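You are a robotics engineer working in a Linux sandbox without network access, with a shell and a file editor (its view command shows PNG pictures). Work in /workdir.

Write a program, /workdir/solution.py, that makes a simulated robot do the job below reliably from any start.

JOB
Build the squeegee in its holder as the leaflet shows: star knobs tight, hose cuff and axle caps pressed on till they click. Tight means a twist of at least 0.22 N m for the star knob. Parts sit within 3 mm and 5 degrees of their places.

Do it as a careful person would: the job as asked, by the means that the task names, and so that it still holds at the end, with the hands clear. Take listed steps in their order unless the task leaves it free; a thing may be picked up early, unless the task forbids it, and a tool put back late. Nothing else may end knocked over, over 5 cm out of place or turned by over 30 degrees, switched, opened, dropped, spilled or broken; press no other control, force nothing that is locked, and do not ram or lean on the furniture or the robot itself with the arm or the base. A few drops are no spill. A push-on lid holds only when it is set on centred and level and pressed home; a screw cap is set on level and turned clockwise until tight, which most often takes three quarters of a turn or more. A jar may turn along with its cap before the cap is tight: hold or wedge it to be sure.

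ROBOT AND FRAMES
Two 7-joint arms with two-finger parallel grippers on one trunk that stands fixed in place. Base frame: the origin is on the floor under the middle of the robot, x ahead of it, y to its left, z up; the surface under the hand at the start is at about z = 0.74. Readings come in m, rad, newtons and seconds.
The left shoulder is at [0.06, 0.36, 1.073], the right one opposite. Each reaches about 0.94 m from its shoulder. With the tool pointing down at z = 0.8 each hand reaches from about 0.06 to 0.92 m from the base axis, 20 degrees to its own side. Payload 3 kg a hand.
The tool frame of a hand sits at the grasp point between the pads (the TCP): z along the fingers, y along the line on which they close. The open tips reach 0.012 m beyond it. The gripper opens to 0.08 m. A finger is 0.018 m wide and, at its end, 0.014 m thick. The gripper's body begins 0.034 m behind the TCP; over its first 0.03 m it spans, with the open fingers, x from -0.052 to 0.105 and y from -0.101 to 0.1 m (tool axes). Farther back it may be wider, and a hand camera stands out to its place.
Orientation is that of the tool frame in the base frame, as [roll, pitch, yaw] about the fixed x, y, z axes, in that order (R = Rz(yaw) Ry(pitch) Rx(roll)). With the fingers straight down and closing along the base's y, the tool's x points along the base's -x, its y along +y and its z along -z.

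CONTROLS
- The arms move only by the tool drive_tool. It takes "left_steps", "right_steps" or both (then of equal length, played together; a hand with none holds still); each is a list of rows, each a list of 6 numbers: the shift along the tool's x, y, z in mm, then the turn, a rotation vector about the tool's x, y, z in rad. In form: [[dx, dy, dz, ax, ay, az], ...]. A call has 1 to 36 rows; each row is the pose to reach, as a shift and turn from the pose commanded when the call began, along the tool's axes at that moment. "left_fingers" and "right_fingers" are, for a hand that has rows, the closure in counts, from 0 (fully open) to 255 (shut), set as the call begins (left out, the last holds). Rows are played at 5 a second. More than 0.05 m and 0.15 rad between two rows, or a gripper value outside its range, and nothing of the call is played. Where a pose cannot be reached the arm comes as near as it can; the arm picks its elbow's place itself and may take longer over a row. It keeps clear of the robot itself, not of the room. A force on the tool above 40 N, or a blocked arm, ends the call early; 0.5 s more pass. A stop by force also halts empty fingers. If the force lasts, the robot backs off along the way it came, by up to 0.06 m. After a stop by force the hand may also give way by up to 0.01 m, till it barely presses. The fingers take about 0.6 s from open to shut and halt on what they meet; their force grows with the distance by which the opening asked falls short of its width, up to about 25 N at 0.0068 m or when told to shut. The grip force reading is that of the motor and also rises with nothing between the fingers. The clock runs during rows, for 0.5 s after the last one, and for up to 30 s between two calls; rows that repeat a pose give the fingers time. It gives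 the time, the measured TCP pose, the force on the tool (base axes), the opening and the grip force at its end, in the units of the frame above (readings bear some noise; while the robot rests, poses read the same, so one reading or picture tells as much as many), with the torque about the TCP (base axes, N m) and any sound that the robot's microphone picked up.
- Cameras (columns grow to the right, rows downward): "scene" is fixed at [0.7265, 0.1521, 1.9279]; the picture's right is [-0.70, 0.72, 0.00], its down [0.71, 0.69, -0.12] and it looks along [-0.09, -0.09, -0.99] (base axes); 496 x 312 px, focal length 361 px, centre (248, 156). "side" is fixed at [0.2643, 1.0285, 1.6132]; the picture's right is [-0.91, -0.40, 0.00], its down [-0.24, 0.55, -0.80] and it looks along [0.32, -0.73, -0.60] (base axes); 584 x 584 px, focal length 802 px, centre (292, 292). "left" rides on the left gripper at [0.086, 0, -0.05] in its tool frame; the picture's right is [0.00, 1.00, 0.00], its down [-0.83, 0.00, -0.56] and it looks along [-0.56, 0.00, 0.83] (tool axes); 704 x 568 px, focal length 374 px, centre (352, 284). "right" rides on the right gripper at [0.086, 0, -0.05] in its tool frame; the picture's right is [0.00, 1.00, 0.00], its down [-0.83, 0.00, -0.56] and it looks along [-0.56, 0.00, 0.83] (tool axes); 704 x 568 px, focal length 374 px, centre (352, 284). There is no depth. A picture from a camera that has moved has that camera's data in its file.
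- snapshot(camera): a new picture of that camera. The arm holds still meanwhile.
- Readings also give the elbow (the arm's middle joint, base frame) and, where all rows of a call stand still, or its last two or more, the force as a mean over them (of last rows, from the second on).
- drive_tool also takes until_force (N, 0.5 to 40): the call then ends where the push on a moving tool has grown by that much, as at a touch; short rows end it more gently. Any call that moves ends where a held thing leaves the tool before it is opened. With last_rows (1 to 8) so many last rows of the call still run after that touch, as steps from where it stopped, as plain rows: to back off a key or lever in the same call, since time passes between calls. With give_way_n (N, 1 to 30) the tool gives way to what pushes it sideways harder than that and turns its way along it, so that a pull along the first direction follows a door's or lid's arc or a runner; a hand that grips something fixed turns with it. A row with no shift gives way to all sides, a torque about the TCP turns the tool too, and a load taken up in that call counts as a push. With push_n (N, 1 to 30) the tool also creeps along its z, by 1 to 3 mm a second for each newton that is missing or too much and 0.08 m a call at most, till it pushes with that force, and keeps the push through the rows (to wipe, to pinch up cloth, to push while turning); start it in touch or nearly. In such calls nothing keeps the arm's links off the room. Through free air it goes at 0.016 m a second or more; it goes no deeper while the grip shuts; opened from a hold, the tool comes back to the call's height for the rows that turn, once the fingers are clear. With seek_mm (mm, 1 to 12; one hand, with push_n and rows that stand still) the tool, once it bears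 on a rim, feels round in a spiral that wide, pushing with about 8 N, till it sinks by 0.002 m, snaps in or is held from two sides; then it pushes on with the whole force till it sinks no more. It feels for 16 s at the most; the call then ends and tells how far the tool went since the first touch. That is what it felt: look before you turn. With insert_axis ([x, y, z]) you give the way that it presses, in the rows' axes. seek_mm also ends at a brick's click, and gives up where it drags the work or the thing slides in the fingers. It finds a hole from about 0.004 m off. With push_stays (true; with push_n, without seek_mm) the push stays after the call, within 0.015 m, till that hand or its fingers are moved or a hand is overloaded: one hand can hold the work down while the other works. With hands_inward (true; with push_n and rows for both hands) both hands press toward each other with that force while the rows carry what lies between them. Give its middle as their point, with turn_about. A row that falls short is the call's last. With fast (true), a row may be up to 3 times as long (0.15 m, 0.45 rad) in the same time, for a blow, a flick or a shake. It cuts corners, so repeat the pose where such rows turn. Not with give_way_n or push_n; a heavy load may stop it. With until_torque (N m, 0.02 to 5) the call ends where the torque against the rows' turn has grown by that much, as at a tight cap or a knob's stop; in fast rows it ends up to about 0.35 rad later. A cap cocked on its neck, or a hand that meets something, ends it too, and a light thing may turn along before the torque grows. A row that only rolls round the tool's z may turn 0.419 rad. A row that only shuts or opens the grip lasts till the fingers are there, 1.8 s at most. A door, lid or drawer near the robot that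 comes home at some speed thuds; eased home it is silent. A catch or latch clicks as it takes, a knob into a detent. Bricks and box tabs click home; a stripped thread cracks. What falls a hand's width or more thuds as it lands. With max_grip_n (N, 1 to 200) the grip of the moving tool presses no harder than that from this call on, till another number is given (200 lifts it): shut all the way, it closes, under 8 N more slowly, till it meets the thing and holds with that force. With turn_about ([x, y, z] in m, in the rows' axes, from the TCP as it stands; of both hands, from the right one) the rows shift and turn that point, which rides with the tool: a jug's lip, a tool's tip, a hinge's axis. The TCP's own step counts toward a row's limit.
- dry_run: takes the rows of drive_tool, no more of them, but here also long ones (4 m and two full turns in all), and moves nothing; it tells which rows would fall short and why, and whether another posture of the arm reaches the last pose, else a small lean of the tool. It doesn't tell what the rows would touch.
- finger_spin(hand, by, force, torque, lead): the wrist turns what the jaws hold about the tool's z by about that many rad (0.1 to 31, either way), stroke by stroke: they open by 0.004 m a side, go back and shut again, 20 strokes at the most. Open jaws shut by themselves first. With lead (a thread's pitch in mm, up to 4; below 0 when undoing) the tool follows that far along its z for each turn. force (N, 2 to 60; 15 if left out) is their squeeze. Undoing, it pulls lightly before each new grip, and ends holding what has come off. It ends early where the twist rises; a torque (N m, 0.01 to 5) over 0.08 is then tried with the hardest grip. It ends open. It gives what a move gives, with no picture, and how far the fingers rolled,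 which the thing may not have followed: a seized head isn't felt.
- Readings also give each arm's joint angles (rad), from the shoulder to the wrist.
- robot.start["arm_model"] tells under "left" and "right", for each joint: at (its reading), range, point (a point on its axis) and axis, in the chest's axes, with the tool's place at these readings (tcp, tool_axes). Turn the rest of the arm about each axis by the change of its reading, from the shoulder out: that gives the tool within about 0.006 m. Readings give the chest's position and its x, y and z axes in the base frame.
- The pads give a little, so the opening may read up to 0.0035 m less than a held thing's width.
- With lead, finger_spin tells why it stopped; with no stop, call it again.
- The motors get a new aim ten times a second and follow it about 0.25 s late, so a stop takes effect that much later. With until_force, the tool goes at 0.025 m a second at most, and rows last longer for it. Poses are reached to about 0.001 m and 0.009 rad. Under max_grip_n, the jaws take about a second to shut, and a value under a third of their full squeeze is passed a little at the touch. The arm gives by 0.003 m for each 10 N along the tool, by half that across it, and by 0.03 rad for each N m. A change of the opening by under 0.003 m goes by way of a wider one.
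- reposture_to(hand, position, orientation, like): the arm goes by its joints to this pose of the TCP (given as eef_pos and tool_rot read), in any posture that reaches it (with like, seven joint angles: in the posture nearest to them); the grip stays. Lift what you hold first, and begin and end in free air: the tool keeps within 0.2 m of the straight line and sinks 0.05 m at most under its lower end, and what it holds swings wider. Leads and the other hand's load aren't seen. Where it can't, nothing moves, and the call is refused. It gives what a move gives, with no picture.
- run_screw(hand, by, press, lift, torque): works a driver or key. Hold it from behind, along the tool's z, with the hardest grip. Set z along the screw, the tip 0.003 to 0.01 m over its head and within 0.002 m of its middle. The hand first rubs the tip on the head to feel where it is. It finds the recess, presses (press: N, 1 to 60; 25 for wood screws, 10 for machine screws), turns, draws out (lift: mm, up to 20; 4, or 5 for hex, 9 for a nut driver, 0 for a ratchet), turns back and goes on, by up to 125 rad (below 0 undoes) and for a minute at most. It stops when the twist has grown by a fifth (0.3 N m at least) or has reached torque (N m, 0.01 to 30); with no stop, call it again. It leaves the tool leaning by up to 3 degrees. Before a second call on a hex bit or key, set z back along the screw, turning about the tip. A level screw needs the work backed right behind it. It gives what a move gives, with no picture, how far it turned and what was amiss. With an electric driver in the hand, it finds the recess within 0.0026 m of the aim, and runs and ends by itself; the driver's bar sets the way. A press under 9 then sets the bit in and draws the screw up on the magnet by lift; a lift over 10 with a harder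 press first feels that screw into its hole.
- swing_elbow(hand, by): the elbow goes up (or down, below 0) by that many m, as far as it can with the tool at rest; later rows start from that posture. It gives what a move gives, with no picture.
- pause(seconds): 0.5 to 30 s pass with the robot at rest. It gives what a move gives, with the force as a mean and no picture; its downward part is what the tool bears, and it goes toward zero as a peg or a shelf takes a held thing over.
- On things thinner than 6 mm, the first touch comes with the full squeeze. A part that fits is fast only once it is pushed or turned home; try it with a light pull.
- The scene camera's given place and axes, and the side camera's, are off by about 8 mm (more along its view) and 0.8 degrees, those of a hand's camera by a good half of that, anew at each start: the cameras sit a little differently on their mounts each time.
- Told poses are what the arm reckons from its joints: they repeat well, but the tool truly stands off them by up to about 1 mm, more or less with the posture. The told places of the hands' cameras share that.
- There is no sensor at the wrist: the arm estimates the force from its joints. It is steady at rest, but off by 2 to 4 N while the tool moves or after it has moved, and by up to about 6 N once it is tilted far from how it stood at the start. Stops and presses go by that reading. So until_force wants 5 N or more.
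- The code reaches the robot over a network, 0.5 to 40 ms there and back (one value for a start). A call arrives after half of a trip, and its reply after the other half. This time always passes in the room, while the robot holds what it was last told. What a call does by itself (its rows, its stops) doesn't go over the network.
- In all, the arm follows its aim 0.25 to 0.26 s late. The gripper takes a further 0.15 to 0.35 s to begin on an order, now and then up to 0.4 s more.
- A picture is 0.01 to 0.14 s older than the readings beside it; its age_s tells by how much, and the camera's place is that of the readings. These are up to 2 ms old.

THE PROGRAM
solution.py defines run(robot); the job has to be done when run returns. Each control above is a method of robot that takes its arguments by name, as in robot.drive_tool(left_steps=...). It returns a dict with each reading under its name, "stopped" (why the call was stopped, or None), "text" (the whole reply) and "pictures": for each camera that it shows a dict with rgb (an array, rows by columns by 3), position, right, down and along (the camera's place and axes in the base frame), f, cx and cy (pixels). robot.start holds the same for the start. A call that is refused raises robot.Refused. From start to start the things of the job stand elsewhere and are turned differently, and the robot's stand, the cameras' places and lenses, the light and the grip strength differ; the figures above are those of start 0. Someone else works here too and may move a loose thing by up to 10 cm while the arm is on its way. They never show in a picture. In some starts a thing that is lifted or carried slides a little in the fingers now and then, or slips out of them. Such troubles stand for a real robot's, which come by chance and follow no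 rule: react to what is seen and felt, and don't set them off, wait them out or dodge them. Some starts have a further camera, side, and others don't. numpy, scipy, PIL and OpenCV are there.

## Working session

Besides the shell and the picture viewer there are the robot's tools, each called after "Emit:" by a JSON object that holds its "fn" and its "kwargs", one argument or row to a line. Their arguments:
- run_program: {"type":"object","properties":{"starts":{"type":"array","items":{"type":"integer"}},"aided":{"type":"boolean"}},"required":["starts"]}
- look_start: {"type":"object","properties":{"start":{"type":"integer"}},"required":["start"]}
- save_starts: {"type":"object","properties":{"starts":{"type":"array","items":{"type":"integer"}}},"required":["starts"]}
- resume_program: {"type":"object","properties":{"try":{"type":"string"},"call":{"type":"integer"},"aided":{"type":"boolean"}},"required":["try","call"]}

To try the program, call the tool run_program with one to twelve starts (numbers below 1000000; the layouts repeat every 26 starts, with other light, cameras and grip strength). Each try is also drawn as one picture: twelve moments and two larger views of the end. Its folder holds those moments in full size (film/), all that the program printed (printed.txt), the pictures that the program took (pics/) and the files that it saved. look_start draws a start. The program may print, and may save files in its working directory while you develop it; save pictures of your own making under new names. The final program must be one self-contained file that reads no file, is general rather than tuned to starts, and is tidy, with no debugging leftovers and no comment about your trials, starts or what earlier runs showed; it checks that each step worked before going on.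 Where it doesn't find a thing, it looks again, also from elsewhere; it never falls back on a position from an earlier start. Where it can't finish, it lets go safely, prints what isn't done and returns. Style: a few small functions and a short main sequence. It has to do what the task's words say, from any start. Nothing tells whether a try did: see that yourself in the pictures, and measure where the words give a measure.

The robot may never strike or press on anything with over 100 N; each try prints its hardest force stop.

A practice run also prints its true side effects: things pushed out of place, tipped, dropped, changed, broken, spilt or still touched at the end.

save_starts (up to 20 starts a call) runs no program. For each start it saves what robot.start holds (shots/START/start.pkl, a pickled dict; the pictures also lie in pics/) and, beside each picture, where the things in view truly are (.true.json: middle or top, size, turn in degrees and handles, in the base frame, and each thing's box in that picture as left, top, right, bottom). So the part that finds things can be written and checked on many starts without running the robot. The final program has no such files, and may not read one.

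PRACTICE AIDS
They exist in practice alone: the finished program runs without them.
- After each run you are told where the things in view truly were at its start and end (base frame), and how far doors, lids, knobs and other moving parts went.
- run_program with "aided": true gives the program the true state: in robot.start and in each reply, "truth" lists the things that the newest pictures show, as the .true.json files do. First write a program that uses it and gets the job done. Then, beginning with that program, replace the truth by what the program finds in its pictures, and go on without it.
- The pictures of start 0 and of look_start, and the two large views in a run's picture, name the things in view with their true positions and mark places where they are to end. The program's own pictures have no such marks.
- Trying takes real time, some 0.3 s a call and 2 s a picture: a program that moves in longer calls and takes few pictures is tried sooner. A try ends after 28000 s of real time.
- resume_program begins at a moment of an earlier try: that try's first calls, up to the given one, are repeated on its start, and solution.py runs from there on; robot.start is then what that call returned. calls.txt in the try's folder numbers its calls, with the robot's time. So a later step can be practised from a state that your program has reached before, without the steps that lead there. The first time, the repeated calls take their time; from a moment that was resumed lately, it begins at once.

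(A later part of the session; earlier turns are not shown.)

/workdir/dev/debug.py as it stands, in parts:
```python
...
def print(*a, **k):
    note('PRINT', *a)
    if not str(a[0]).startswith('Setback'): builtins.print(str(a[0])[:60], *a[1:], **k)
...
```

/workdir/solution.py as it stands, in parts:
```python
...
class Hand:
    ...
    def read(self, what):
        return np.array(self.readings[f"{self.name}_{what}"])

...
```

```bash
cd /workdir; cat src/20_hand.py; ls runs/033_start163/pics | tail -12; ls runs/033_start172/pics | tail -40
```

```text
# ---------------------------------------------------------------- moving

class Hand:
    """One arm with its gripper and camera. Both hands share one dict of readings."""

    def __init__(self, robot, name, readings):
        self.robot, self.name, self.readings = robot, name, readings
        self.side = 1 if name == "left" else -1
        model = robot.start["arm_model"][name]
        self.shoulder = np.add(readings["chest position"], model["point"][0])
        self.aim = self.pose
        self.mount = np.zeros(6)        # true place of the camera, from its told place
        self.body = None                # the squeegee body as this hand sees it
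        self.gain = bench_gain(robot.start["pictures"][name])
        self.source = None              # the pose in which it took what it holds
        self.clicked = False

    def read(self, what):
        return np.array(self.readings[f"{self.name}_{what}"])

    @property
    def pose(self):
        pose = shift(*self.read("eef_pos"))
        pose[:3, :3] = Rotation.from_euler("xyz", self.read("tool_rot")).as_matrix()
        return pose

    @property
    def width(self):
        return float(self.read("gripper_width"))

    def bearing(self, position):
        return np.arctan2(position[1] - self.shoulder[1], position[0] - self.shoulder[0])

    def wrist(self, pose):
        """How far the shoulder is from the wrist along and across the tool, and the last joint's turn."""
        x, y, z = (self.shoulder - pose[:3, 3]) @ pose[:3, :3]
        middle = -self.side * 0.8
        return z + 0.207, np.hypot(x, y) - 0.088, middle + wrapped(np.arctan2(y, x) - middle)

    def angles(self, pose):
        """Position, tilt vector and yaw of a tool pose, the yaw within the wrist's travel."""
        axis = np.cross([0, 0, -1], pose[:3, 2])
        sine = np.linalg.norm(axis)
        tilt = axis * np.arctan2(sine, -pose[2, 2]) / max(sine, 1e-12)
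        near = self.bearing(pose[:3, 3]) + self.wrist(pose)[2]
        return np.r_[pose[:3, 3], tilt, near + wrapped(heading(turn(*-tilt) @ pose @ DOWN) - near)]

    def reaches(self, *poses, spare=0.006):
        """Whether the arm is long enough for the poses, and its last two joints have the travel."""
        for along, across, roll in map(self.wrist, poses):
            length = np.hypot(along, across)
            if not (0.25 < length < UPPER_ARM + FOREARM - spare and -3.55 < self.side * roll < 1.98):
                return False
            elbow = np.arccos((length ** 2 + FOREARM ** 2 - UPPER_ARM ** 2) / (2 * length * FOREARM))
            if np.arctan2(across, -along) - elbow < -0.33:
                return False
        return True

    def play(self, poses, width=None, **options):
        """Plays one row for each pose. Returns why the call ended early, or None."""
        rows = [untwist(inv(self.aim) @ pose) * [1000, 1000, 1000, 1, 1, 1] for pose in poses]
        options[self.name + "_steps"] = np.round(rows, 5).tolist()
        if width is not None:
            options[self.name + "_fingers"] = int(np.clip(round(255 * (1 - width / 0.08)), 0, 255))
        try:
            reply = self.robot.drive_tool(**options)
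        except self.robot.Refused as refusal:
            raise Setback(f"a move was refused: {refusal}") from refusal
        self.readings.update(reply)
        self.clicked |= bool(re.search(r"heard:.*(click|snap)", reply["text"]))
        short = "out of reach" if "out of reach" in reply["text"] else None
        ended = reply["stopped"] or short
        self.aim = self.pose if ended else poses[-1]
        return ended

    def path(self, goals, pace):
        poses, start = [], self.angles(self.aim)
        for goal in map(self.angles, goals):
            step = goal - start
            swing = np.linalg.norm(step[3:6]) + abs(step[6])
            count = int(max(np.linalg.norm(step[:3]) / pace, swing / 0.14)) + 1
            for q in np.linspace(start, goal, count + 1)[1:]:
                poses.append(shift(*q[:3]) @ turn(*q[3:6]) @ turn(z=q[6]) @ DOWN)
            start = goal
        return poses

    def go(self, *goals, width=None, pace=0.045, settle=2):
        """Moves through free air by way of the goals."""
        poses = self.path(goals, pace)
        poses += poses[-1:] * settle
        while poses:
            swings = [np.linalg.norm(untwist(inv(self.aim) @ pose)[3:]) for pose in poses[:36]]
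            count = next((i for i, swing in enumerate(swings) if swing > 2.8), len(swings))
            ended = self.play(poses[:count], width)
            if ended:
                raise Setback(f"the {self.name} hand was stopped: {ended}")
            poses, width = poses[count:], None
        if settle:
            self.find_aim(0.001)

    def find_aim(self, slack):
        """The arm's aim drifts from call to call, most under load; in free air it is the pose that is read."""
        if distance(self.pose, self.aim) > slack:
            self.aim = self.pose

    def trim(self, goal, width=None):
        """Moves to the goal and takes up what the arm leaves of the way."""
        self.go(goal, width=width)
        miss = untwist(inv(self.pose) @ goal)
        if np.linalg.norm(miss[:3]) > 0.0004 or np.linalg.norm(miss[3:]) > 0.004:
            self.play([self.aim @ twist(miss)] * 2)

    def travel(self, goal, width=None, height=TRAVEL, pace=0.045):
        """Goes up, across and down to the goal."""
        up = at_height(self.aim, max(height, self.aim[2, 3]))
        self.go(up, at_height(goal, max(height, goal[2, 3])), goal, width=width, pace=pace)

    def feel(self, *goals, force=6, pace=0.004):
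        """Moves gently by way of the goals. Returns whether it met something."""
        poses = self.path(goals, pace)[:35]
        met = self.play(poses + poses[-1:], until_force=force)
        if met and force < 8:       # the reading jumps in free air too, so a light touch has to be felt twice
            poses = poses[np.argmin([distance(pose, self.pose) for pose in poses]) + 1:] + poses[-1:]
            met = self.play(poses, until_force=force)
        return bool(met)

    def seek(self, force=10):
        """Presses down and feels round for the way in. Returns whether it found one."""
        ended = self.play([self.aim] * 2, push_n=force, seek_mm=4, insert_axis=(-self.aim[2, :3]).tolist())
        self.aim = self.pose
        return bool(ended)

    def grip(self, width, squeeze=GRIP):
        return self.play([self.aim], width, max_grip_n=squeeze)

    def holds(self, kind):
        return -0.005 < self.width - kind.grip_width < 0.009

    def take(self, kind, squeeze=None):
        """Shuts the fingers on a part and checks that they hold it."""
        struck = "force" in (self.grip(0, squeeze or kind.squeeze) or "") or distance(self.pose, self.aim) > 0.005
        if struck or not self.holds(kind):
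            raise Setback(f"the fingers missed the {kind.name}")
        self.source, self.clicked = self.aim, False

    def let_go(self, play=0.008):
        self.grip(self.width + play)
        self.source = None
        self.go(raised(self.aim, 0.05))

    def look(self):
        return View(self.robot.snapshot(camera=self.name)["pictures"][self.name], self)

    @property
    def twisted(self):
        """Whether the shoulder has drifted toward a posture in which it runs out of travel."""
        return abs(self.read("joint angles")[[0, 2]]).max() > 1.25

    def park(self):
        rest = tool(np.r_[self.shoulder[:2] + [0.62, self.side * 0.15], 1.0], -self.side * 2.6, 0.2)
        with suppress(Setback):
            if distance(self.aim, rest) > 0.01:
                self.travel(rest)
        if self.twisted and self.aim[2, 3] > TRAVEL - 0.01:
            with suppress(self.robot.Refused):
                self.readings.update(self.robot.reposture_to(
                    hand=self.name, position=rest[:3, 3].tolist(), like=POSTURE,
                    orientation=Rotation.from_matrix(rest[:3, :3]).as_euler("xyz").tolist()))
                self.aim = self.pose
112_right.json
112_right.png
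126_right.json
126_right.png
139_left.json
139_left.png
143_left.json
143_left.png
149_left.json
149_left.png
152_left.json
152_left.png
924_right.json
924_right.png
927_right.json
927_right.png
930_right.json
930_right.png
933_right.json
933_right.png
936_right.json
936_right.png
939_right.json
939_right.png
942_right.json
942_right.png
945_right.json
945_right.png
948_right.json
948_right.png
951_right.json
951_right.png
954_right.json
954_right.png
957_right.json
957_right.png
961_right.json
961_right.png
964_right.json
964_right.png
967_right.json
967_right.png
971_right.json
971_right.png
978_right.json
978_right.png
987_right.json
987_right.png
992_left.json
992_left.png
999_left.json
999_left.png
```

```bash
cd /workdir; cat src/45_plan.py
```

```text
# ---------------------------------------------------------------- choosing a grip

# Ways to get round a part: play of the fingers, length of a level slide in, cost.
WAYS_IN = [(0.016, 0, 0), (0.008, 0, 0.3), (0.005, 0, 0.9), (0.014, 0.04, 1.0), (0.008, 0.04, 1.3), (0.005, 0.04, 1.9)]
DROPS = {KNOB: [0], SEAL: [0.037], CUFF: [0], CAP: [0]}     # how high over its seat a part may be let go


class Relief:
    """The height of a set of convex pieces over the whole bench, on a grid of 1 mm."""

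    CORNER, SIZE = np.array([0.35, -0.85]), np.array([800, 1700])

    def __init__(self, pieces):
        self.tops = {0: np.full(self.SIZE, TABLE, np.float32)}
        for corners in sorted(pieces, key=lambda corners: corners[:, 2].max()):
            cv2.fillConvexPoly(self.tops[0], cv2.convexHull(np.column_stack(self.cells(corners)[::-1])),
                               corners[:, 2].max())

    def cells(self, points):
        return tuple(np.clip((points[:, :2] - self.CORNER) * 1000 + 0.5, 0, self.SIZE - 1).astype(np.int32).T)

    def rise(self, points, margin):
        """How far the points have to rise to be over all that is within the margin, in mm."""
        if margin not in self.tops:
            shape = cv2.MORPH_ELLIPSE if margin < 7 else cv2.MORPH_RECT
            self.tops[margin] = cv2.dilate(self.tops[0], cv2.getStructuringElement(shape, (2 * margin + 1,) * 2))
        return np.max(self.tops[margin][self.cells(points)] - points[:, 2], initial=-1)

    def crowding(self, points):
        """What it costs to bring the points down this near to things."""
        costs = ((5, 0), (3, 0.3), (2, 0.8), (1, 1.6))
        return next((cost for margin, cost in costs if self.rise(points, margin) < -0.001), np.inf)

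    def by_room(self, moves, points, ample=55):
        """The moves that give the points ample room on the bench (in mm), and then the others by their room."""
        room = cv2.distanceTransform(np.uint8(self.tops[0] < TABLE + 0.001), cv2.DIST_L2, 5)
        return sorted(moves, key=lambda move: -min(room[self.cells(apply(move, points))].min(), ample))


def obstacles(job, hand, but=None, below=np.inf):
    """The relief of all that stands on the bench; what begins above a height is left out."""
    placed = job.structure(hand) + [(part.kind.pieces, part.pose) for part in job.loose if part is not but]
    pieces = [apply(pose, piece) for pieces, pose in placed for piece in pieces]
    return Relief([piece for piece in pieces if piece[:, 2].min() < below] + job.leaflet)


@cache
def hand_points(opening):
    """Points on the lower part of a hand, in the tool frame."""
    a = opening * 500
    slabs = [(-9, 9, a, a + 13.5, z) for z in (12, 8, 4, 0, -3, -6)]
    slabs += [(-10, 10, a + 8, a + min(8.5 - 0.84 * z, 27), z) for z in (-10, -14, -18, -22, -26, -30)]
    slabs += [(-x, x, 0, 101, z) for x, z in ((16, -34), (17.5, -39), (19, -44), (20.5, -50), (21, -58), (22, -68))]
    slabs += [(-23, 23, 0, 40, -58), (-28, 28, 0, 40, -68), (-52, -30, 0, 16, -44), (30, 72, 0, 8, -60), (72, 105, 0, 20, -47)]
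    return np.array([(x, side * y, z) for x0, x1, y0, y1, z in slabs for side in (-1, 1)
                     for x in np.linspace(x0, x1, 6) for y in np.linspace(y0, y1, int((y1 - y0) / 4) + 2)]) / 1000


@cache
def yaws(count):
    return np.array([turn(z=yaw) for yaw in (np.arange(count) / count - 0.25) * 2 * np.pi])


def hold_at(lean, point, height):
    """A hold is the tool's pose in a part's frame; this one has a point of the tool on the part's axis."""
    return tool((0, 0, height), 0, lean) @ shift(*-np.array(point))


def firm_holds(kind):
    """Holds with the middle of the pads, each with its cost."""
    return [(hold_at(lean, (0, y, 0.003), kind.grip_height + 0.009 * (np.cos(lean) + np.sin(lean))), lean)
            for lean in np.arange(0.1, 0.91, 0.1) for y in {kind.wall, -kind.wall}]


def tip_holds(kind):
    """Holds on a part's very top with the tips of the pads. They do to get it out of a tight place."""
    holds = [(hold_at(lean, (x, y, 0.011), kind.grip_top - 0.0035), 2.2 + 60 * abs(x))
             for x in (0, -0.004, -0.0075) for lean in np.arange(0.12, 0.93, 0.04) for y in {kind.wall, -kind.wall}]
    return [(hold, cost) for hold, cost in holds if apply(hold, (-0.009, 0, 0.012))[2] > 0.0018]


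def fallen_holds(kind):
    """Holds on the widest band of a part, from all sides but those where it would meet the palm."""
    heights = np.unique(np.clip(kind.widest.mean() + np.array([-0.003, 0, 0.003]), *kind.widest))
    holds = [(hold_at(lean, (0, 0, depth), height), 100 * depth)
             for depth, height, lean in product((0.003, 0.007, 0.0095), heights, np.arange(-3.1, 3.2, 0.1))]
    return [(hold, cost) for hold, cost in holds if apply(inv(hold), np.vstack(kind.pieces))[:, 2].min() > -0.03]


def backed(pose, by):
    """A leaning tool pose, drawn back level."""
    return shift(*-by * pose[:2, 2] / np.linalg.norm(pose[:2, 2])) @ pose


@dataclass
class Stance:
    """A way to have the fingers round a part."""
    cost: float = np.inf
    pose: np.ndarray = None
    opening: float = 0.0
    slide: float = 0.0      # the level way in, to a part under the body's edge
    drop: float = 0.0
    stroke: float = 0.0     # how far a knob is turned with one grip
    squeeze: float = GRIP


@dataclass
class Plan:
    cost: float = np.inf
    hand: Hand = None
    hold: np.ndarray = None
    pick: Stance = None
    put: Stance = None


class Planner:
    """Chooses how one hand picks a loose part up and sets it down, on the body or on the bench."""

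    def __init__(self, job, hand, part, seat):
        self.hand, self.part, self.seat, self.tried = hand, part, seat, job.tried
        self.relief, self.floor = obstacles(job, hand, part), obstacles(job, hand, part, below=TABLE + 0.02)
        self.places = free_places(job, part, self.relief) if seat is None else [hand.body @ seat]
        self.spare = 0.0025 if seat is None else 0.006
        self.width = 2 * part.kind.radius if part.fallen else part.kind.grip_width
        self.crown = ring(part.kind.radius - 0.003, part.corners[:, 2].max()) + np.r_[part.middle[:2, 3], 0]

    def holds(self):
        return firm_holds(self.part.kind) + (tip_holds(self.part.kind) if self.seat is None else [])

    def round_about(self, place, hold, count):
        """The hold at so many turns round a part, the cheapest with the camera on the far side."""
        poses = [pose for pose in place @ yaws(count) @ hold if abs(pose[2, 1]) < 0.07 and pose[2, 2] < -0.55]
        costs = [0.3 * (1 - np.cos(heading(pose) - self.hand.bearing(place[:3, 3]))) for pose in poses]
        return sorted(zip(poses, costs), key=lambda way: way[1])

    def way_in(self, pose, opening, slide):
        """What it costs to bring the hand to a pose, to shut it, and to take the part out the same way."""
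        points = np.vstack([apply(pose, hand_points(opening)), apply(pose, hand_points(self.width)), self.crown])
        back = (backed(pose, slide) - pose)[:3, 3]
        cost = self.relief.crowding(points + back)
        if slide and cost < np.inf:
            points = np.vstack([points + share * back for share in np.arange(0, 1, 0.15)])
            low = points[:, 2] < TABLE + PLATE - PLATE_THICKNESS - 0.002
            cost = max(cost, self.floor.crowding(points[low]), self.relief.crowding(points[~low]))
        return cost

    def grips(self, hold):
        return self.round_about(self.part.pose, hold, 10 if self.part.kind is KNOB and self.seat is not None else 48)

    def pick(self, hold, budget):
        best, ways = Stance(budget), WAYS_IN[:3] if self.part.kind.wall else WAYS_IN
        for (play, slide, extra), (pose, cost) in product(ways, self.grips(hold)):
            opening = self.width + play + 0.006 * self.part.fallen
            cost += extra + sum(abs(pose - other).max() < 0.15 for other in self.tried)
            if cost < best.cost and self.hand.reaches(pose, at_height(pose, TRAVEL), spare=self.spare):
                cost += self.way_in(pose, opening, slide)
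                if cost < best.cost:
                    best = Stance(cost, pose, opening, slide)
        return best

    def put(self, hold, budget):
        kind, best, seated = self.part.kind, Stance(budget), self.seat is not None
        drops = DROPS.get(kind, [0, 0.004, 0.008, 0.012]) if seated else [0]
        strokes = [LOBE, LOBE / 2] if seated and kind is KNOB else [0]
        for place, drop, stroke in product(self.places, drops, strokes):
            for pose, cost in self.round_about(raised(place, drop), hold, 96 if stroke else 24):
                cost += 60 * (drop - drops[0]) + (stroke < strokes[0])
                if cost > best.cost - 0.01:
                    break
                poses = [place @ turn(z=-angle) @ inv(place) @ pose for angle in np.arange(0, stroke + 0.1, LOBE / 4)]
                if self.hand.reaches(*poses, at_height(pose, TRAVEL)):
                    points = hand_points(kind.grip_width + 0.006)
                    cost += self.relief.crowding(np.vstack([apply(pose, points) for pose in poses]))
                    if cost < best.cost:
                        best = Stance(cost, poses[0], drop=drop, stroke=stroke)
        return best


class Righter(Planner):
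    """Plans to set a fallen part down as nearly upright as one grip allows."""

    def holds(self):
        return fallen_holds(self.part.kind) if self.seat is None else []

    def grips(self, hold):
        """The fingers may also come askew, and turn the part into line as they shut."""
        middle = shift(*self.part.middle[:3, 3])
        return [(pose, cost + 5 * abs(skew)) for skew in ((0,) if self.part.tilt > 3 else (0, 0.45, -0.45))
                for pose, cost in self.round_about(middle @ turn(z=skew) @ inv(middle) @ self.part.pose, hold, 48)]

    def put(self, hold, budget):
        best, points = Stance(budget), hand_points(round(self.width + 0.008, 3))
        corners = apply(inv(hold), np.vstack(self.part.kind.pieces))
        for lean in np.arange(-0.5, 0.91, 0.1):
            leaning = tool((0, 0, 0), 0, lean)
            foot = apply(leaning, corners)[:, 2].min()
            drop = max(foot - apply(leaning, points)[:, 2].min() + 0.003, 0)
            least = 5 * Part(self.part.kind, leaning @ inv(hold)).tilt + 100 * drop
            for place, yaw in product(self.places, (np.pi, 0)) if least < best.cost else ():
                pose = raised(place, drop - foot) @ turn(z=self.hand.bearing(place[:3, 3]) + yaw) @ leaning
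                if self.hand.reaches(pose, at_height(pose, TRAVEL)):
                    cost = least + self.relief.crowding(apply(pose, np.vstack([points, corners + [0, 0, -0.003]])))
                    if cost < best.cost:
                        best = Stance(cost, pose)
        return best


def plan_carry(job, hands, part, seat=None):
    """The cheapest way to carry a part to a seat or, with none given, to a free place on the bench."""
    best = Plan()
    for hand in hands:
        if np.linalg.norm(part.pose[:2, 3] - hand.shoulder[:2]) > 0.92:
            continue
        planner = (Righter if part.fallen else Planner)(job, hand, part, seat)
        for hold, cost in planner.holds():
            if cost < best.cost and (pick := planner.pick(hold, best.cost - cost)).pose is not None:
                put = planner.put(hold, best.cost - cost - pick.cost)
                if put.pose is not None:
                    best = Plan(cost + pick.cost + put.cost, hand, hold, pick, put)
    return best


def plan_rake(job, hand, part):
    """The first and last pose in which shut fingers draw a part toward the robot."""
    before, after, points = obstacles(job, hand), obstacles(job, hand, part), hand_points(0.0)
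    ways = [(np.inf, None)]
    for lean, aside, length in product((-0.1, -0.2, -0.3, -0.4), (0, 0.004, -0.004, 0.007, -0.007), (0.06, 0.04)):
        behind = shift(*part.middle[:2, 3] + [part.kind.radius + 0.008, aside], part.floor)
        poses = [shift(-x) @ behind @ hold_at(lean, (0.009, 0, 0.012), 0.0025) for x in np.linspace(0, length, 7)]
        if hand.reaches(poses[0], at_height(poses[0], TRAVEL)):
            cost = max(before.crowding(apply(poses[0], points)), *(after.crowding(apply(pose, points)) for pose in poses))
            ways.append((cost + 50 * abs(aside) - 10 * length, poses[::6]))
    cost, poses = min(ways, key=lambda way: way[0])
    if cost == np.inf:
        raise Setback(f"the hands can't get at a {part.kind.name}")
    return poses


def free_places(job, part, relief):
    """The emptiest places where both hands reach or, while the long parts lie there, to the side."""
    x, y = job.hands[0].body[:2, 3]
    if len(job.built) < len(ARCS):
        ys = y + np.sign(part.pose[1, 3] - y) * np.arange(0.33, 0.52, 0.03)
        places = [shift(x - back, y, TABLE) for back in (0.12, 0.09, 0.15, 0.06, 0.18) for y in ys]
    else:
        places = [shift(x - back, y, TABLE) for back in (0.15, 0.13, 0.17) for y in (0, 0.03, -0.03, 0.06, -0.06, 0.1, -0.1)]
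    return relief.by_room(places, np.zeros((1, 3)))[:4]
```

```bash
cd /workdir; cat src/60_round.py; cat res.sh
```

```text
# ---------------------------------------------------------------- the round parts

def approach(job, plan, part, back, height):
    """Brings the hand at least this high over its stance at a part, and clear of all that is near."""
    hand, stance = plan.hand, plan.pick
    pose = backed(stance.pose, stance.slide + back)
    rise = obstacles(job, hand, part).rise(apply(pose, hand_points(stance.opening)), 6)
    pose = raised(pose, max(rise + 0.006, height))
    if abs(at_height(hand.aim, pose[2, 3]) - pose).max() > 0.012:
        hand.travel(pose, width=stance.opening)
    hand.trim(pose, width=stance.opening)


def find_again(job, part, looks):
    """Measures a loose part and its neighbours afresh, with one look after another till it shows."""
    part.score = 0
    for look in looks:
        look()
        for other in job.loose:
            if other is not part and other.kind is part.kind and distance(other.middle, part.middle) < part.kind.radius:
                return other
    job.loose = [other for other in job.loose if other is not part]
    raise Setback(f"a {part.kind.name} is not where it was")


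def look_closely(job, plan, part, back):
    approach(job, plan, part, back, 0.045)
    job.notice(job.look_at_bench(plan.hand, part.floor), ROUND)


def grasp(hand, kind, stance):
    """Brings the fingers round a part, grips it and takes it out from under the body's edge."""
    entry = backed(stance.pose, stance.slide)
    try:
        for goal in (entry, stance.pose) if stance.slide else (entry,):
            if hand.feel(goal) and distance(hand.pose, goal) > 0.003:
                raise Setback(f"the fingers struck something by the {kind.name}")
        hand.take(kind)
        hand.source = entry
        return hand.pose
    except Setback:
        hand.grip(stance.opening)
        raise
    finally:
        if stance.slide:
            hand.feel(raised(hand.aim, 0.001), raised(at_height(entry, hand.aim[2, 3]), 0.001), force=15)


def pick_round(job, part, plan, seat=None):
    """Picks a round part up. Returns the hand, how it holds the part, and its stance at the part's place."""
    kind, job.missed = part.kind, part.middle[:2, 3]
    if plan.cost == np.inf:
        raise Setback(f"the hands can't get at a {kind.name}")
    hand = job.use(plan.hand)
    part = find_again(job, part, [partial(look_closely, job, plan, part, back) for back in (0, 0.04, 0.08)])
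    plan = plan_carry(job, [hand], part, seat)
    if plan.cost == np.inf:
        raise Setback(f"the fingers don't fit round a {kind.name}")
    tips = apply(plan.pick.pose, hand_points(plan.pick.opening))[:, 2].min()
    approach(job, plan, part, 0, part.corners[:, 2].max() + 0.004 - tips)
    job.tried.append(plan.pick.pose)
    held = inv(grasp(hand, kind, plan.pick)) @ part.pose
    held[1, 3] = inv(plan.hold)[1, 3]
    job.loose.remove(part)
    return hand, held, plan.put


def set_out(job, part, plan):
    """Moves a part to a free place on the bench; one that has fallen over is stood up on the way."""
    hand, held, stance = pick_round(job, part, plan)
    carry(job, hand, part.kind, held, raised(stance.pose, 0.008))
    hand.feel(raised(stance.pose, 0.0005), pace=0.002)
    part = Part(part.kind, hand.pose @ held)
    hand.let_go()
    if part.tilt > 0.05:
        scan(job, hand, *part.middle[:2, 3], 0.22)
    else:
        job.loose.append(replace(part, pose=at_height(part.pose, TABLE)))


def rake(job, part):
    """Draws a part out of a place where the fingers don't fit round it."""
    hand, job.missed = job.hands[int(part.pose[1, 3] < 0)], part.middle[:2, 3]
    part = find_again(job, part, [partial(scan, job, hand, *job.missed, 0.22, part.floor)])
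    start, end = plan_rake(job, hand, part)
    hand.travel(raised(start, part.kind.height + 0.02), width=0)
    hand.trim(raised(start, part.kind.height + 0.004))
    if hand.feel(start):
        raise Setback(f"the fingers struck something by the {part.kind.name}")
    hand.feel(end, force=10, pace=0.005)
    job.loose.remove(part)
    scan(job, hand, *hand.pose[:2, 3], 0.22)


def make_room(job, part):
    """Sets a part out or, where the hands can't get at it, its nearest neighbour."""
    for other in sorted(job.loose, key=lambda other: distance(other.middle, part.middle)):
        if other.kind in ROUND and distance(other.middle, part.middle) < 0.09:
            plan = plan_carry(job, job.hands, other)
            if plan.cost < np.inf:
                return set_out(job, other, plan)
    rake(job, part)


def choose(job, kind, seat):
    """The leftmost part of a kind, with a plan to bring it. One that is awkward to bring is first set out."""
    for _ in range(6):
        part = max(find_round(job, [kind]), key=lambda part: (part.floor, part.pose[1, 3]))
        plan = plan_carry(job, job.hands, part, seat)
        if plan.cost < AWKWARD or plan.cost < plan_carry(job, job.hands, part).cost + 0.5:
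            break
        make_room(job, part)
    return part, plan


def post_place(job, hand, view, kind, seat):
    """Where a seat is, corrected by the neck or by the part that is already on its post."""
    for part in (Part(NECK, np.eye(4)), *job.built):
        if part.kind is GUIDES.get(kind) and abs(part.pose[1, 3] - seat[1, 3]) < 0.01:
            seen = on_body(view, hand, part.kind, part.pose, (0.002, 0.002, 0.0005, 0, 0, 0))
            if seen.score > 0.4:
                return at_height(seen.pose, (hand.body @ seat)[2, 3])
    return hand.body @ seat


def bring(job, kind, seat):
    """Fetches a part and holds it just over its post. Returns the hand, the grip and the stance."""
    hand, held, stance = pick_round(job, *choose(job, kind, seat), seat)
    rise = obstacles(job, hand).rise((hand.body @ seat)[None, :3, 3], 2)
    over = raised(stance.pose, max(rise + 0.012, OVER_NECK - seat[2, 3]) - stance.drop)
    fronts = [shift(-by) @ over for by in (0.09, 0.07)]
    fronts = [pose for pose in fronts if hand.reaches(pose, at_height(pose, hand.aim[2, 3] + 0.03))]
    carry(job, hand, kind, held, *fronts[:1], backed(over, kind.radius * (kind in GUIDES)))
    view = hand.look()
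    held = in_fingers(hand, view, kind, held, (0.002, 0.0006, 0.002, 0.005, 0.02, 0.02))
    place = raised(post_place(job, hand, view, kind, seat), stance.drop)
    stance.pose = shift(*(place[:3, 3] - (stance.pose @ held)[:3, 3])) @ stance.pose
    hand.trim(raised(stance.pose, rise + 0.003 - stance.drop))
    return hand, held, stance


def fit_loose(job, kind, seat):
    """Sets on a part that only has to rest on its seat."""
    hand, _, stance = bring(job, kind, seat)
    lower(hand, kind, stance.pose, 0.0025)
    leave_seated(hand, kind, seat, 0.006)


def fit_seal(job, kind, seat):
    """The seal is held by its wall, so it is let go over the neck, and pressed home if it hangs."""
    hand, held, stance = bring(job, kind, seat)
    hand.feel(stance.pose, pace=0.002)
    hand.let_go()
    astride = raised(stance.pose @ shift(y=held[1, 3]), 0.005 - stance.drop)
    for _ in range(2):
        if is_seated(hand, kind, seat):
            return
        hand.go(raised(astride, 0.045), width=0.035)
        with suppress(Setback):
            lower(hand, kind, astride, 0.004)
        hand.go(at_height(hand.aim, astride[2, 3] + 0.06), width=0.05)
    if not is_seated(hand, kind, seat):
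        raise Setback("the seal did not go home")


def fit_snap(job, kind, seat):
    """Sets a part on and presses, harder each time, till it clicks."""
    hand, _, stance = bring(job, kind, seat)
    lower(hand, kind, stance.pose, 0.007)
    for force in (12, 20, 28):
        hand.feel(raised(hand.aim, -0.03), force=force, pace=0.0015)
        if hand.clicked:
            return hand.let_go()
    raise Setback(f"the {kind.name} did not click")


def lobes_seen(hand, place):
    """The turn of the knob between the open fingers, times five; nan if it doesn't show."""
    knob = measure(hand.look(), KNOB, place, (0.001, 0.001, 0.003, 0, 0, 0.3), alone=False)
    return 5 * heading(knob.pose) if knob.score > 0.2 else np.nan


def screw_down(hand, place, stroke):
    """Turns the held knob stroke by stroke till it is seen to stand while the pads slip.

    A slipping stroke still takes the knob a little further, so a weak grip makes more of them.
    """
    start, done, stalls, grip, lobes = raised(hand.aim, -0.001), 0, 0, GRIP, np.nan

    def swung(angles):
        return [place @ turn(z=-angle) @ inv(place) @ raised(start, -LEAD * min(done + angle, THREAD))
                for angle in angles]

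    while stalls < max(5, 34 - grip) and done < 2 * THREAD:
        angle = stroke if done < THREAD else min(stroke, 0.75 * LOBE)
        hand.play(swung([0, 0, *np.linspace(0, angle, round(8 * angle) + 1)]), 0)
        if not hand.holds(KNOB):
            raise Setback("a star knob came off its stud")
        angle, grip = heading(start @ inv(hand.aim)), hand.read("grip_force")
        done += max(angle, 0.1)
        hand.play([hand.aim] * 2 + swung(np.linspace(angle, 0, 4)[1:]), 0.045, fast=True)
        hand.find_aim(0.0015)
        if done >= THREAD:
            before, lobes = lobes, lobes_seen(hand, place)
            stalls += abs(wrapped(lobes - before)) < 0.7


def fit_knob(job, kind, seat):
    """Sets a knob on its stud, feels for the thread if it sits high, and screws it tight."""
    hand, held, stance = bring(job, kind, seat)
    hand.feel(raised(stance.pose, 0.003), pace=0.002)
    if hand.pose[2, 3] > stance.pose[2, 3] + 0.0083:
        hand.seek()
        lower(hand, kind, stance.pose, 0.0115)
    screw_down(hand, shift(*(hand.pose @ held)[:2, 3], (hand.body @ seat)[2, 3]), stance.stroke)
    leave_seated(hand, kind, seat, 0.01)
#!/bin/bash
# res.sh RUNDIR CALL 'code' : builds a solution that goes on from a mark
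cd /workdir
python3 - "$1" "$2" "$3" <<'P'
import sys,pickle,base64
run,call,code=sys.argv[1:]
open('/tmp/r.py','w').write('\n\ndef run(robot):\n    job = restore(robot, "%s")\n'%base64.b64encode(open(f'runs/{run}/state_{call}.pkl','rb').read()).decode()+''.join('    '+l+'\n' for l in code.split('\n')))
P
./build.sh /tmp/r.py
```

```bash
cd /workdir; cat runs/033_start172/printed.txt | head -5; tail -50 runs/033_start172/calls.txt | tr '\n' ';'; ls runs/033_start172/pics/*left.png | sed 's/.*\///' | sort -n | tail -12; cat tools/off.py | head -60; cat src/40_survey.py
```

```text
Setback: a axle cap is not where it was.
Setback: the hands can't get at a axle cap.
Setback: the hands can't get at a axle cap.
Setback: the hands can't get at a axle cap.
Setback: the hands can't get at a axle cap.
1032 2207.3 s drive_tool;1033 2211.1 s drive_tool;1034 2211.1 s snapshot;1035 2212.6 s drive_tool;1036 2213.9 s drive_tool;1037 2215.4 s drive_tool;1038 2215.5 s snapshot;1039 2217.9 s drive_tool;1040 2217.9 s snapshot;1041 2219.3 s drive_tool;1042 2220.7 s drive_tool;1043 2222.2 s drive_tool;1044 2222.2 s snapshot;1045 2224.7 s drive_tool;1046 2224.7 s snapshot;1047 2226.1 s drive_tool;1048 2227.4 s drive_tool;1049 2229.0 s drive_tool;1050 2229.0 s snapshot;1051 2231.5 s drive_tool;1052 2231.5 s snapshot;1053 2232.9 s drive_tool;1054 2234.2 s drive_tool;1055 2235.8 s drive_tool;1056 2235.8 s snapshot;1057 2238.3 s drive_tool;1058 2238.3 s snapshot;1059 2239.8 s drive_tool;1060 2241.1 s drive_tool;1061 2242.7 s drive_tool;1062 2242.7 s snapshot;1063 2245.2 s drive_tool;1064 2245.2 s snapshot;1065 2246.7 s drive_tool;1066 2248.0 s drive_tool;1067 2249.5 s drive_tool;1068 2249.6 s snapshot;1069 2252.1 s drive_tool;1070 2252.1 s snapshot;1071 2253.6 s drive_tool;1072 2254.9 s drive_tool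;1073 2256.4 s drive_tool;1074 2256.4 s snapshot;1075 2258.9 s drive_tool;1076 2258.9 s snapshot;1077 2260.4 s drive_tool;1078 2261.8 s drive_tool;1079 2263.3 s drive_tool;1080 2263.3 s snapshot;1081 2267.2 s drive_tool;1113_left.png
1117_left.png
1119_left.png
1123_left.png
1125_left.png
1129_left.png
1131_left.png
1135_left.png
1137_left.png
1141_left.png
1143_left.png
1147_left.png
"""offline access to the program's code and to the views of a run"""
import glob,pickle,sys,os,json
from PIL import Image
exec(''.join(open(f).read() for f in sorted(glob.glob('/workdir/src/*.py'))))
np.set_printoptions(precision=4,suppress=True,linewidth=200)
Kind.__repr__=lambda s:s.name
KINDS={k.name:k for k in (PLAIN,NOTCHED,COVER)+ROUND}
def mm(p): return np.round(untwist(p)*1000,1).tolist()
class Fake: pass
def rundir(r):
    r=str(r)
    return r if os.path.isdir(r) and '/' in r else sorted(glob.glob(f'/workdir/runs/{int(r):03d}_*'))[0]
def load(r):
    d=rundir(r); log=pickle.load(open(d+'/log.pkl','rb'))
    files=[f for f in sorted(glob.glob(d+'/pics/*.png'),key=lambda f:int(os.path.basename(f).split('_')[0])) if not os.path.basename(f).startswith('000') and f.endswith(('left.png','right.png'))]
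    k=len(files)-1
    for e in log[::-1]:
        j=k
        while j>=0 and not np.allclose(json.load(open(files[j][:-4]+'.json'))['position'],e['position'],atol=2e-4): j-=1
        if j>=0: e['file']=files[j]; k=j-1
        else: e['file']=files[max(k,0)]
    return log
def view_of(e,mount=None):
    h=Fake(); h.mount=e['mount'] if mount is None else mount; h.pose=e['tcp']; h.width=e['width']; h.gain=e['gain']
    return View(dict(e,rgb=np.array(Image.open(e['file']).convert('RGB'))),h)
def draw(v,fits,zoom=1.0,crop=None):
    im=np.clip(v.rgb,0,255).astype(np.uint8)
    M=np.array([[zoom,0,0],[0,zoom,0]],float); size=(int(704*zoom),int(568*zoom))
    if crop is not None: M[:,2]=crop[2]/2-zoom*np.array(crop[:2]); size=(crop[2],crop[2])
    im=cv2.warpAffine(im,M,size,flags=cv2.INTER_CUBIC) if zoom>=1 or crop is not None else cv2.resize(im,size,interpolation=cv2.INTER_AREA)
    for name,pose in fits:
        k=KINDS.get(name); p,n=outline(v,k,pose) if k else slot_edges(v,pose); uv=v.project(apply(pose,p)); uv=uv[v.shows(uv)]
        for q in np.round(uv@M[:,:2].T+M[:,2]).astype(int):
            if 0<=q[0]<size[0]-1 and 0<=q[1]<size[1]-1: im[q[1]:q[1]+1+(zoom>=.7),q[0]:q[0]+1+(zoom>=.7)]=(255,0,255) if k else (0,255,0)
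    return im
def tile(ims,cols,f='/tmp/a.png'):
    ims=list(ims)
    while len(ims)%cols: ims.append(ims[0]*0)
    Image.fromarray(np.vstack([np.hstack(ims[i:i+cols]) for i in range(0,len(ims),cols)])).save(f)
if __name__=='__main__':
    log=load(sys.argv[1]); cols=int(sys.argv[2]); zoom=float(sys.argv[3]); idx=[]
    for a in sys.argv[4:]: idx+=list(range(*map(int,a.split(':')))) if ':' in a else [int(a)]
    ims=[]
    for i in idx or range(len(log)):
        if i>=len(log): break
        e=log[i]; v=view_of(e); last={}
        for n,_,p,s in e['fits']: last[n]=p
        crop=None
        if zoom>1.5:
            ps=[(n,p) for n,p in last.items() if n!='body']
            crop=(*(v.project(apply(ps[-1][1],[0,0,KINDS[ps[-1][0]].height/2])) if ps else (352,400)),int(os.environ.get('SZ',360)))
        im=draw(v,last.items(),zoom,crop); cv2.putText(im,f"{i} {e['tag']}",(4,16),0,0.5,(255,0,255),2); ims.append(im)
    tile(ims,cols)


# ---------------------------------------------------------------- finding things

class Job:
    """The two hands, the parts that lie loose on the bench and those that are built in."""

    def __init__(self, robot):
        readings = dict(robot.start)
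        self.hands = [Hand(robot, name, readings) for name in ("left", "right")]
        self.loose = []
        self.body = np.eye(4)   # the body's pose, from its place in the holder
        self.built = []         # poses from that place too
        self.todo = list(STEPS)
        self.leaflet = []       # convex pieces
        self.retrying = False   # whether the step in work has had a setback
        self.missed = None      # where the part now in work was last seen
        self.tried = []         # the poses in which it could not be gripped

    @property
    def kinds(self):
        """The kinds of part that are still to be built in."""
        return list(dict.fromkeys(kind for _, kind, _ in self.todo))

    def use(self, hand):
        """Takes the other hand out of the way, and untwists this one."""
        for other in self.hands:
            if other is not hand or hand.twisted:
                other.park()
        return hand

    def beside_body(self):
        """The hand on whose side the body stands."""
        return self.use(self.hands[0 if self.hands[0].body[1, 3] > -0.02 else 1])

    def structure(self, hand):
        """The pieces and poses of the holder, the body and all that is built in."""
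        return [(HOLDER, hand.body), (BODY.pieces, hand.body @ self.body),
                *((part.kind.pieces, hand.body @ part.pose) for part in self.built)]

    def look_at_bench(self, hand, floor=TABLE):
        """A view for loose parts on the bench or on the cover, with the rest left out."""
        view = hand.look()
        view.floor = floor
        if floor > TABLE:
            view.open &= view.paint(swept(0.19, [(45, 18), (45, 60)]), hand.body)
        for pieces, pose in self.structure(hand):
            above = [piece for piece in pieces if apply(pose, piece)[:, 2].max() > floor + 0.003]
            if above:
                view.hide(above, pose)
        return view

    def notice(self, view, kinds):
        """Brings the list of loose parts up to date with a view."""
        found = [part for kind in kinds for part in spot(view, kind)]
        found += [remeasure(view, part) for part in self.loose if part.kind in kinds]
        plain, seen = [part for part in found if part.score > 0.45], []
        found += [toppled(view, part) for part in found
                  if part.kind.tilts and part.score > 0.02 and not any(same(part, other) for other in plain)]
        for part in sorted(found, key=lambda part: -part.score):
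            if part.score > 0.35 and not any(same(part, other) for other in seen):
                seen.append(part)
        for part in seen:
            rivals = [other for other in self.loose if same(part, other)]
            if all(other.score < part.score + 0.2 * (other.kind is part.kind) for other in rivals):
                self.loose = [other for other in self.loose if other not in rivals] + [part]


def same(part, other):
    if part.kind in ROUND and other.kind in ROUND:
        return distance(part.middle, other.middle) < 0.7 * (part.kind.radius + other.kind.radius)
    return part.kind is other.kind


def overlook(hand, spot, span):
    """The tool pose from which the camera looks down at a spot from this far away."""
    pose = tool((0, 0, 0), hand.side * (max(hand.side * hand.bearing(spot) - 0.15, 0) - np.pi), 0.4)
    sight = apply(pose, [0.086, 0, -0.05]) + span * apply(pose, [-0.38, 0, 0.925])
    return within_reach(hand, shift(*(np.asarray(spot) - sight)) @ pose)


def within_reach(hand, pose):
    for _ in range(60):
        if not hand.reaches(pose):
            pose = shift(*0.01 * (hand.shoulder - pose[:3, 3]) * [1, 1, 0]) @ pose
    return pose


def learn_body(hand):
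    """Looks at the body from several sides to calibrate the hand's camera."""
    side = hand.side
    hand.travel(overlook(hand, (0.8, side * 0.08, TABLE + PLATE), 0.3), width=0.08)
    views = [hand.look()]
    body, _ = find_body(views[0])
    for y, yaw, lean, height in ((0.05, 0, -0.3, 0.12), (0.12, np.pi / 2, 0, 0.1), (0.12, np.pi, 0.45, 0.085)):
        hand.go(within_reach(hand, tool(apply(body, [-0.02, side * y, height]), -side * yaw, lean)), settle=3)
        views.append(hand.look())
    calibrate(hand, views)


def leaflet_pieces(view, body):
    """Steps that rise from the foot of the leaflet, if it is seen behind the body."""
    step, middle, half = 0.005, body[:2, 3] + [0.22, 0], np.array([0.16, 0.4])
    plan, seen = view.from_above(cv2.blur(view.rgb, (3, 3)), TABLE, middle, half, step)
    other = np.uint8(seen & (np.linalg.norm(hues(plan) - hues(BENCH), axis=-1) > 0.13))
    patches = cv2.findContours(other, cv2.RETR_EXTERNAL, cv2.CHAIN_APPROX_SIMPLE)[0]
    feet = [middle - half + patch[:, 0, ::-1] * step for patch in patches if np.ptp(patch[:, 0, 0]) * step > 0.12]
    return [np.c_[foot + [back - step, 0], np.full(len(foot), TABLE + 0.02 + 2.7 * back)]
            for foot in feet for back in np.arange(0, 0.08, 0.008)]


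def scan(job, hand, x, y, span, floor=TABLE):
    """Looks down at a place and notes the small parts there."""
    job.use(hand).travel(overlook(hand, (x, y, floor), span), width=0.08)
    view = job.look_at_bench(hand, floor)
    job.notice(view, ROUND)
    return view


def survey(job):
    for hand in job.hands[::-1]:
        learn_body(job.use(hand))
        for x, y, span in ((0.02, 0.13, 0.36), (0, 0.45, 0.36), (-0.13, 0.33, 0.33)):
            job.leaflet += leaflet_pieces(scan(job, hand, *apply(hand.body, (x, hand.side * y, 0))[:2], span), hand.body)
    find_round(job, ROUND)
    find_arc(job, job.beside_body(), PLAIN)


def find_round(job, kinds):
    """The loose parts of these kinds; looks all over the bench and the cover while some are missing."""
    def known():
        return [part for part in job.loose if part.kind in kinds]

    wanted = sum(kind in kinds for _, kind, _ in job.todo)
    places = [(0.04, 0.34, 0.2, TABLE)] + [(x, y, 0.28, TABLE) for x in (-0.11, 0.07) for y in (0.3, 0.06, 0.52)]
    places += [(0.01, y, 0.2, COVER_TOP) for y in (0.04, 0.12) if len(job.built) >= len(ARCS)]
    for (x, y, span, floor), side in product(places, (1, -1)):
        if len(known()) < wanted:
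            place = apply(job.hands[0].body, (x, side * y, 0))
            scan(job, job.hands[int(place[1] < 0)], *place[:2], span, floor)
    if not known():
        raise Setback(f"no {kinds[0].name} was found")
    return known()


def find_arc(job, hand, kind):
    """Looks for a strip or the cover, from more than one place if need be."""
    for x, y, span in ((-0.125, 0.0, 0.34), (-0.07, 0.12, 0.4), (-0.15, -0.1, 0.4)):
        place = apply(hand.body, (x, hand.side * y, -PLATE))
        hand.travel(overlook(hand, place, span), width=0.08)
        job.loose = [part for part in job.loose if part.kind in ROUND]
        job.notice(job.look_at_bench(hand), job.kinds)
        for part in job.loose:
            if part.kind is kind:
                return part
    raise Setback(f"the {kind.name} was not found")
```

```bash
cd /workdir; cp solution.py /tmp/solution_033.py; python3 - <<'P'
s=open('/tmp/solution_033.py').read()
s+='''

def run(robot):
    r = robot.start
    print({k: v for k, v in r.items() if k.startswith("left") or k == "text"})
    def go(rows):
        rep = robot.drive_tool(left_steps=rows)
        print(rep["text"][:900]); print("--")
        return rep
    go([[0,0,0,0,0,0]]*2)
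    rep = go([[0,0,0,0,0,0]]*2)
    R = Rotation.from_euler("xyz", rep["left_tool_rot"]).as_matrix()
    d = np.array([0.06,0.36,1.07]) - rep["left_eef_pos"]; d /= np.linalg.norm(d)
    v = R.T @ d * 30
    go([[*v,0,0,0],[*(2*v),0,0,0],[*(2*v),0,0,0]])
    go([[0,0,0,0,0,0]]*2)
'''
open('solution.py','w').write(s)
P
```

```text
(no output)
```

Emit:
{"fn": "resume_program", "kwargs": {
  "try": "033_start163",
  "call": 132
}}

```text
start 163: the program ran to its end; ended at 321 s after 4 calls; force stops 0; side effects: none; picture: runs/034_start163/film.png
truly, at the start (base frame, m): notched rubber strip middle [0.657, 0.0, 0.764], turned -90.0 degrees; plain rubber strip middle [0.603, 0.0, 0.764], turned -91.0 degrees; clamp cover middle [0.72, 0.0, 0.744], turned -90.0 degrees; thick washer middle [0.662, 0.407, 0.744], turned -56.0 degrees; thick washer middle [0.743, 0.229, 0.744], turned -98.0 degrees; thick washer middle [0.723, -0.207, 0.744], turned -110.0 degrees; thick washer middle [0.684, -0.416, 0.744], turned 73.0 degrees; flanged bush middle [0.695, 0.501, 0.75], turned 145.0 degrees; bumper wheel middle [0.737, 0.29, 0.748], turned 170.0 degrees; flanged bush middle [0.59, -0.24, 0.75], turned -2.0 degrees; bumper wheel middle [0.645, -0.55, 0.748], turned 162.0 degrees; neck seal middle [0.844, 0.27, 0.744], turned 53.0 degrees; debris grid middle [0.824, -0.223, 0.749], turned 90.0 degrees; star knob middle [0.781, 0.403, 0.753], turned 110.0 degrees; star knob middle [0.599, 0.462, 0.753], turned -95.0 degrees; star knob middle [0.898, -0.257, 0.753], turned -88.0 degrees
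truly, at the end (base frame, m): notched rubber strip middle [0.657, 0.0, 0.764], turned -90.0 degrees; plain rubber strip middle [0.603, 0.0, 0.764], turned -91.0 degrees; clamp cover middle [0.72, 0.0, 0.744], turned -90.0 degrees; thick washer middle [0.662, 0.407, 0.744], turned -56.0 degrees; thick washer middle [0.656, 0.329, 0.744], turned -16.0 degrees; thick washer middle [0.723, -0.207, 0.744], turned -110.0 degrees; thick washer middle [0.684, -0.416, 0.744], turned 73.0 degrees; flanged bush middle [0.695, 0.501, 0.75], turned 145.0 degrees; bumper wheel middle [0.746, 0.33, 0.748], turned 176.0 degrees; flanged bush middle [0.59, -0.24, 0.75], turned -2.0 degrees; bumper wheel middle [0.645, -0.55, 0.748], turned 162.0 degrees; neck seal middle [0.844, 0.27, 0.744], turned 53.0 degrees; debris grid middle [0.656, -0.329, 0.749], turned 66.0 degrees; star knob middle [0.781, 0.403, 0.753], turned 110.0 degrees; star knob middle [0.599, 0.462, 0.753], turned -95.0 degrees; star knob middle [0.715, -0.479, 0.753], turned -109.0 degrees
1.09, -2.0, -0.31]
left_ft_torque: [0.17, 0.25, -0.02]
left_gripper_width: 0.0798
left_grip_force: 0.1
left_joint angles: [0.382, 1.449, -0.024, 0.106, 0.33, 1.449, 1.52]
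left_elbow: [0.3612, 0.2411, 1.03]
right_eef_pos: [0.6802, -0.5101, 1.0006]
right_tool_rot: [3.142, -0.203, -0.539]
right_ft_force: [-0.4, -0.4, -0.1]
right_mean force: [-0.38, -0.31, -0.05]
right_ft_torque: [0.06, -0.04, -0.12]
right_gripper_width: 0.029
right_grip_force: 0.1
right_joint angles: [-0.496, 0.262, 0.281, 1.979, -0.201, 0.724, -2.695]
right_elbow: [0.2102, -0.4149, 1.358]
left joints allow a turn about the tool's z of: [5.061, -0.524]
chest position: [0.0002, 0.0, 1.073]
chest axes: [[1.0, 0.0, 0.0], [0.0, 1.0, 0.0], [0.0, 0.0, 1.0]]
--
t: 319.9
left_eef_pos: [0.8008, -0.0001, 0.9338]
left_tool_rot: [-2.988, -0.298, -2.007]
left_ft_force: [1.2, -2.0, -0.2]
left_ft_torque: [0.12, 0.22, 0.0]
left_gripper_width: 0.0798
left_grip_force: 0.2
left_joint angles: [0.382, 1.449, -0.024, 0.106, 0.33, 1.449, 1.52]
left_elbow: [0.3612, 0.2411, 1.03]
left hand out of reach, approached as far as the arm can: row 1 (row 1: joint 4 at its end (1 is at the shoulder); short by 0.03 m and 0.0 rad)
right_eef_pos: [0.6802, -0.5101, 1.0006]
right_tool_rot: [-3.14, -0.203, -0.539]
right_ft_force: [-0.4, -0.4, -0.2]
right_ft_torque: [0.07, -0.04, -0.08]
right_gripper_width: 0.029
right_grip_force: 0.0
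right_joint angles: [-0.496, 0.262, 0.281, 1.979, -0.201, 0.724, -2.695]
right_elbow: [0.2102, -0.4149, 1.358]
left joints allow a turn about the tool's z of: [5.061, -0.524]
chest position: [0.0002, 0.0, 1.073]
chest axes: [[1.0, 0.0, 0.0], [0.0
--
t: 320.8
left_eef_pos: [0.8008, -0.0001, 0.9338]
left_tool_rot: [-2.988, -0.298, -2.007]
left_ft_force: [1.2, -2.1, -0.3]
left_mean force: [1.22, -1.92, -0.23]
left_ft_torque: [0.08, 0.18, -0.02]
left_gripper_width: 0.0798
left_grip_force: 0.0
left_joint angles: [0.382, 1.449, -0.024, 0.106, 0.33, 1.449, 1.52]
left_elbow: [0.3612, 0.2411, 1.03]
right_eef_pos: [0.6802, -0.5101, 1.0006]
right_tool_rot: [3.142, -0.203, -0.539]
right_ft_force: [-0.6, -0.7, -0.2]
right_mean force: [-0.59, -0.5, -0.33]
right_ft_torque: [0.04, -0.04, -0.05]
right_gripper_width: 0.029
right_grip_force: 0.0
right_joint angles: [-0.496, 0.262, 0.281, 1.979, -0.201, 0.724, -2.695]
right_elbow: [0.2102, -0.4149, 1.358]
left joints allow a turn about the tool's z of: [5.061, -0.524]
chest position: [0.0002, 0.0, 1.073]
chest axes: [[1.0, 0.0, 0.0], [0.0, 1.0, 0.0], [0.0, 0.0, 1.0]]
--
```

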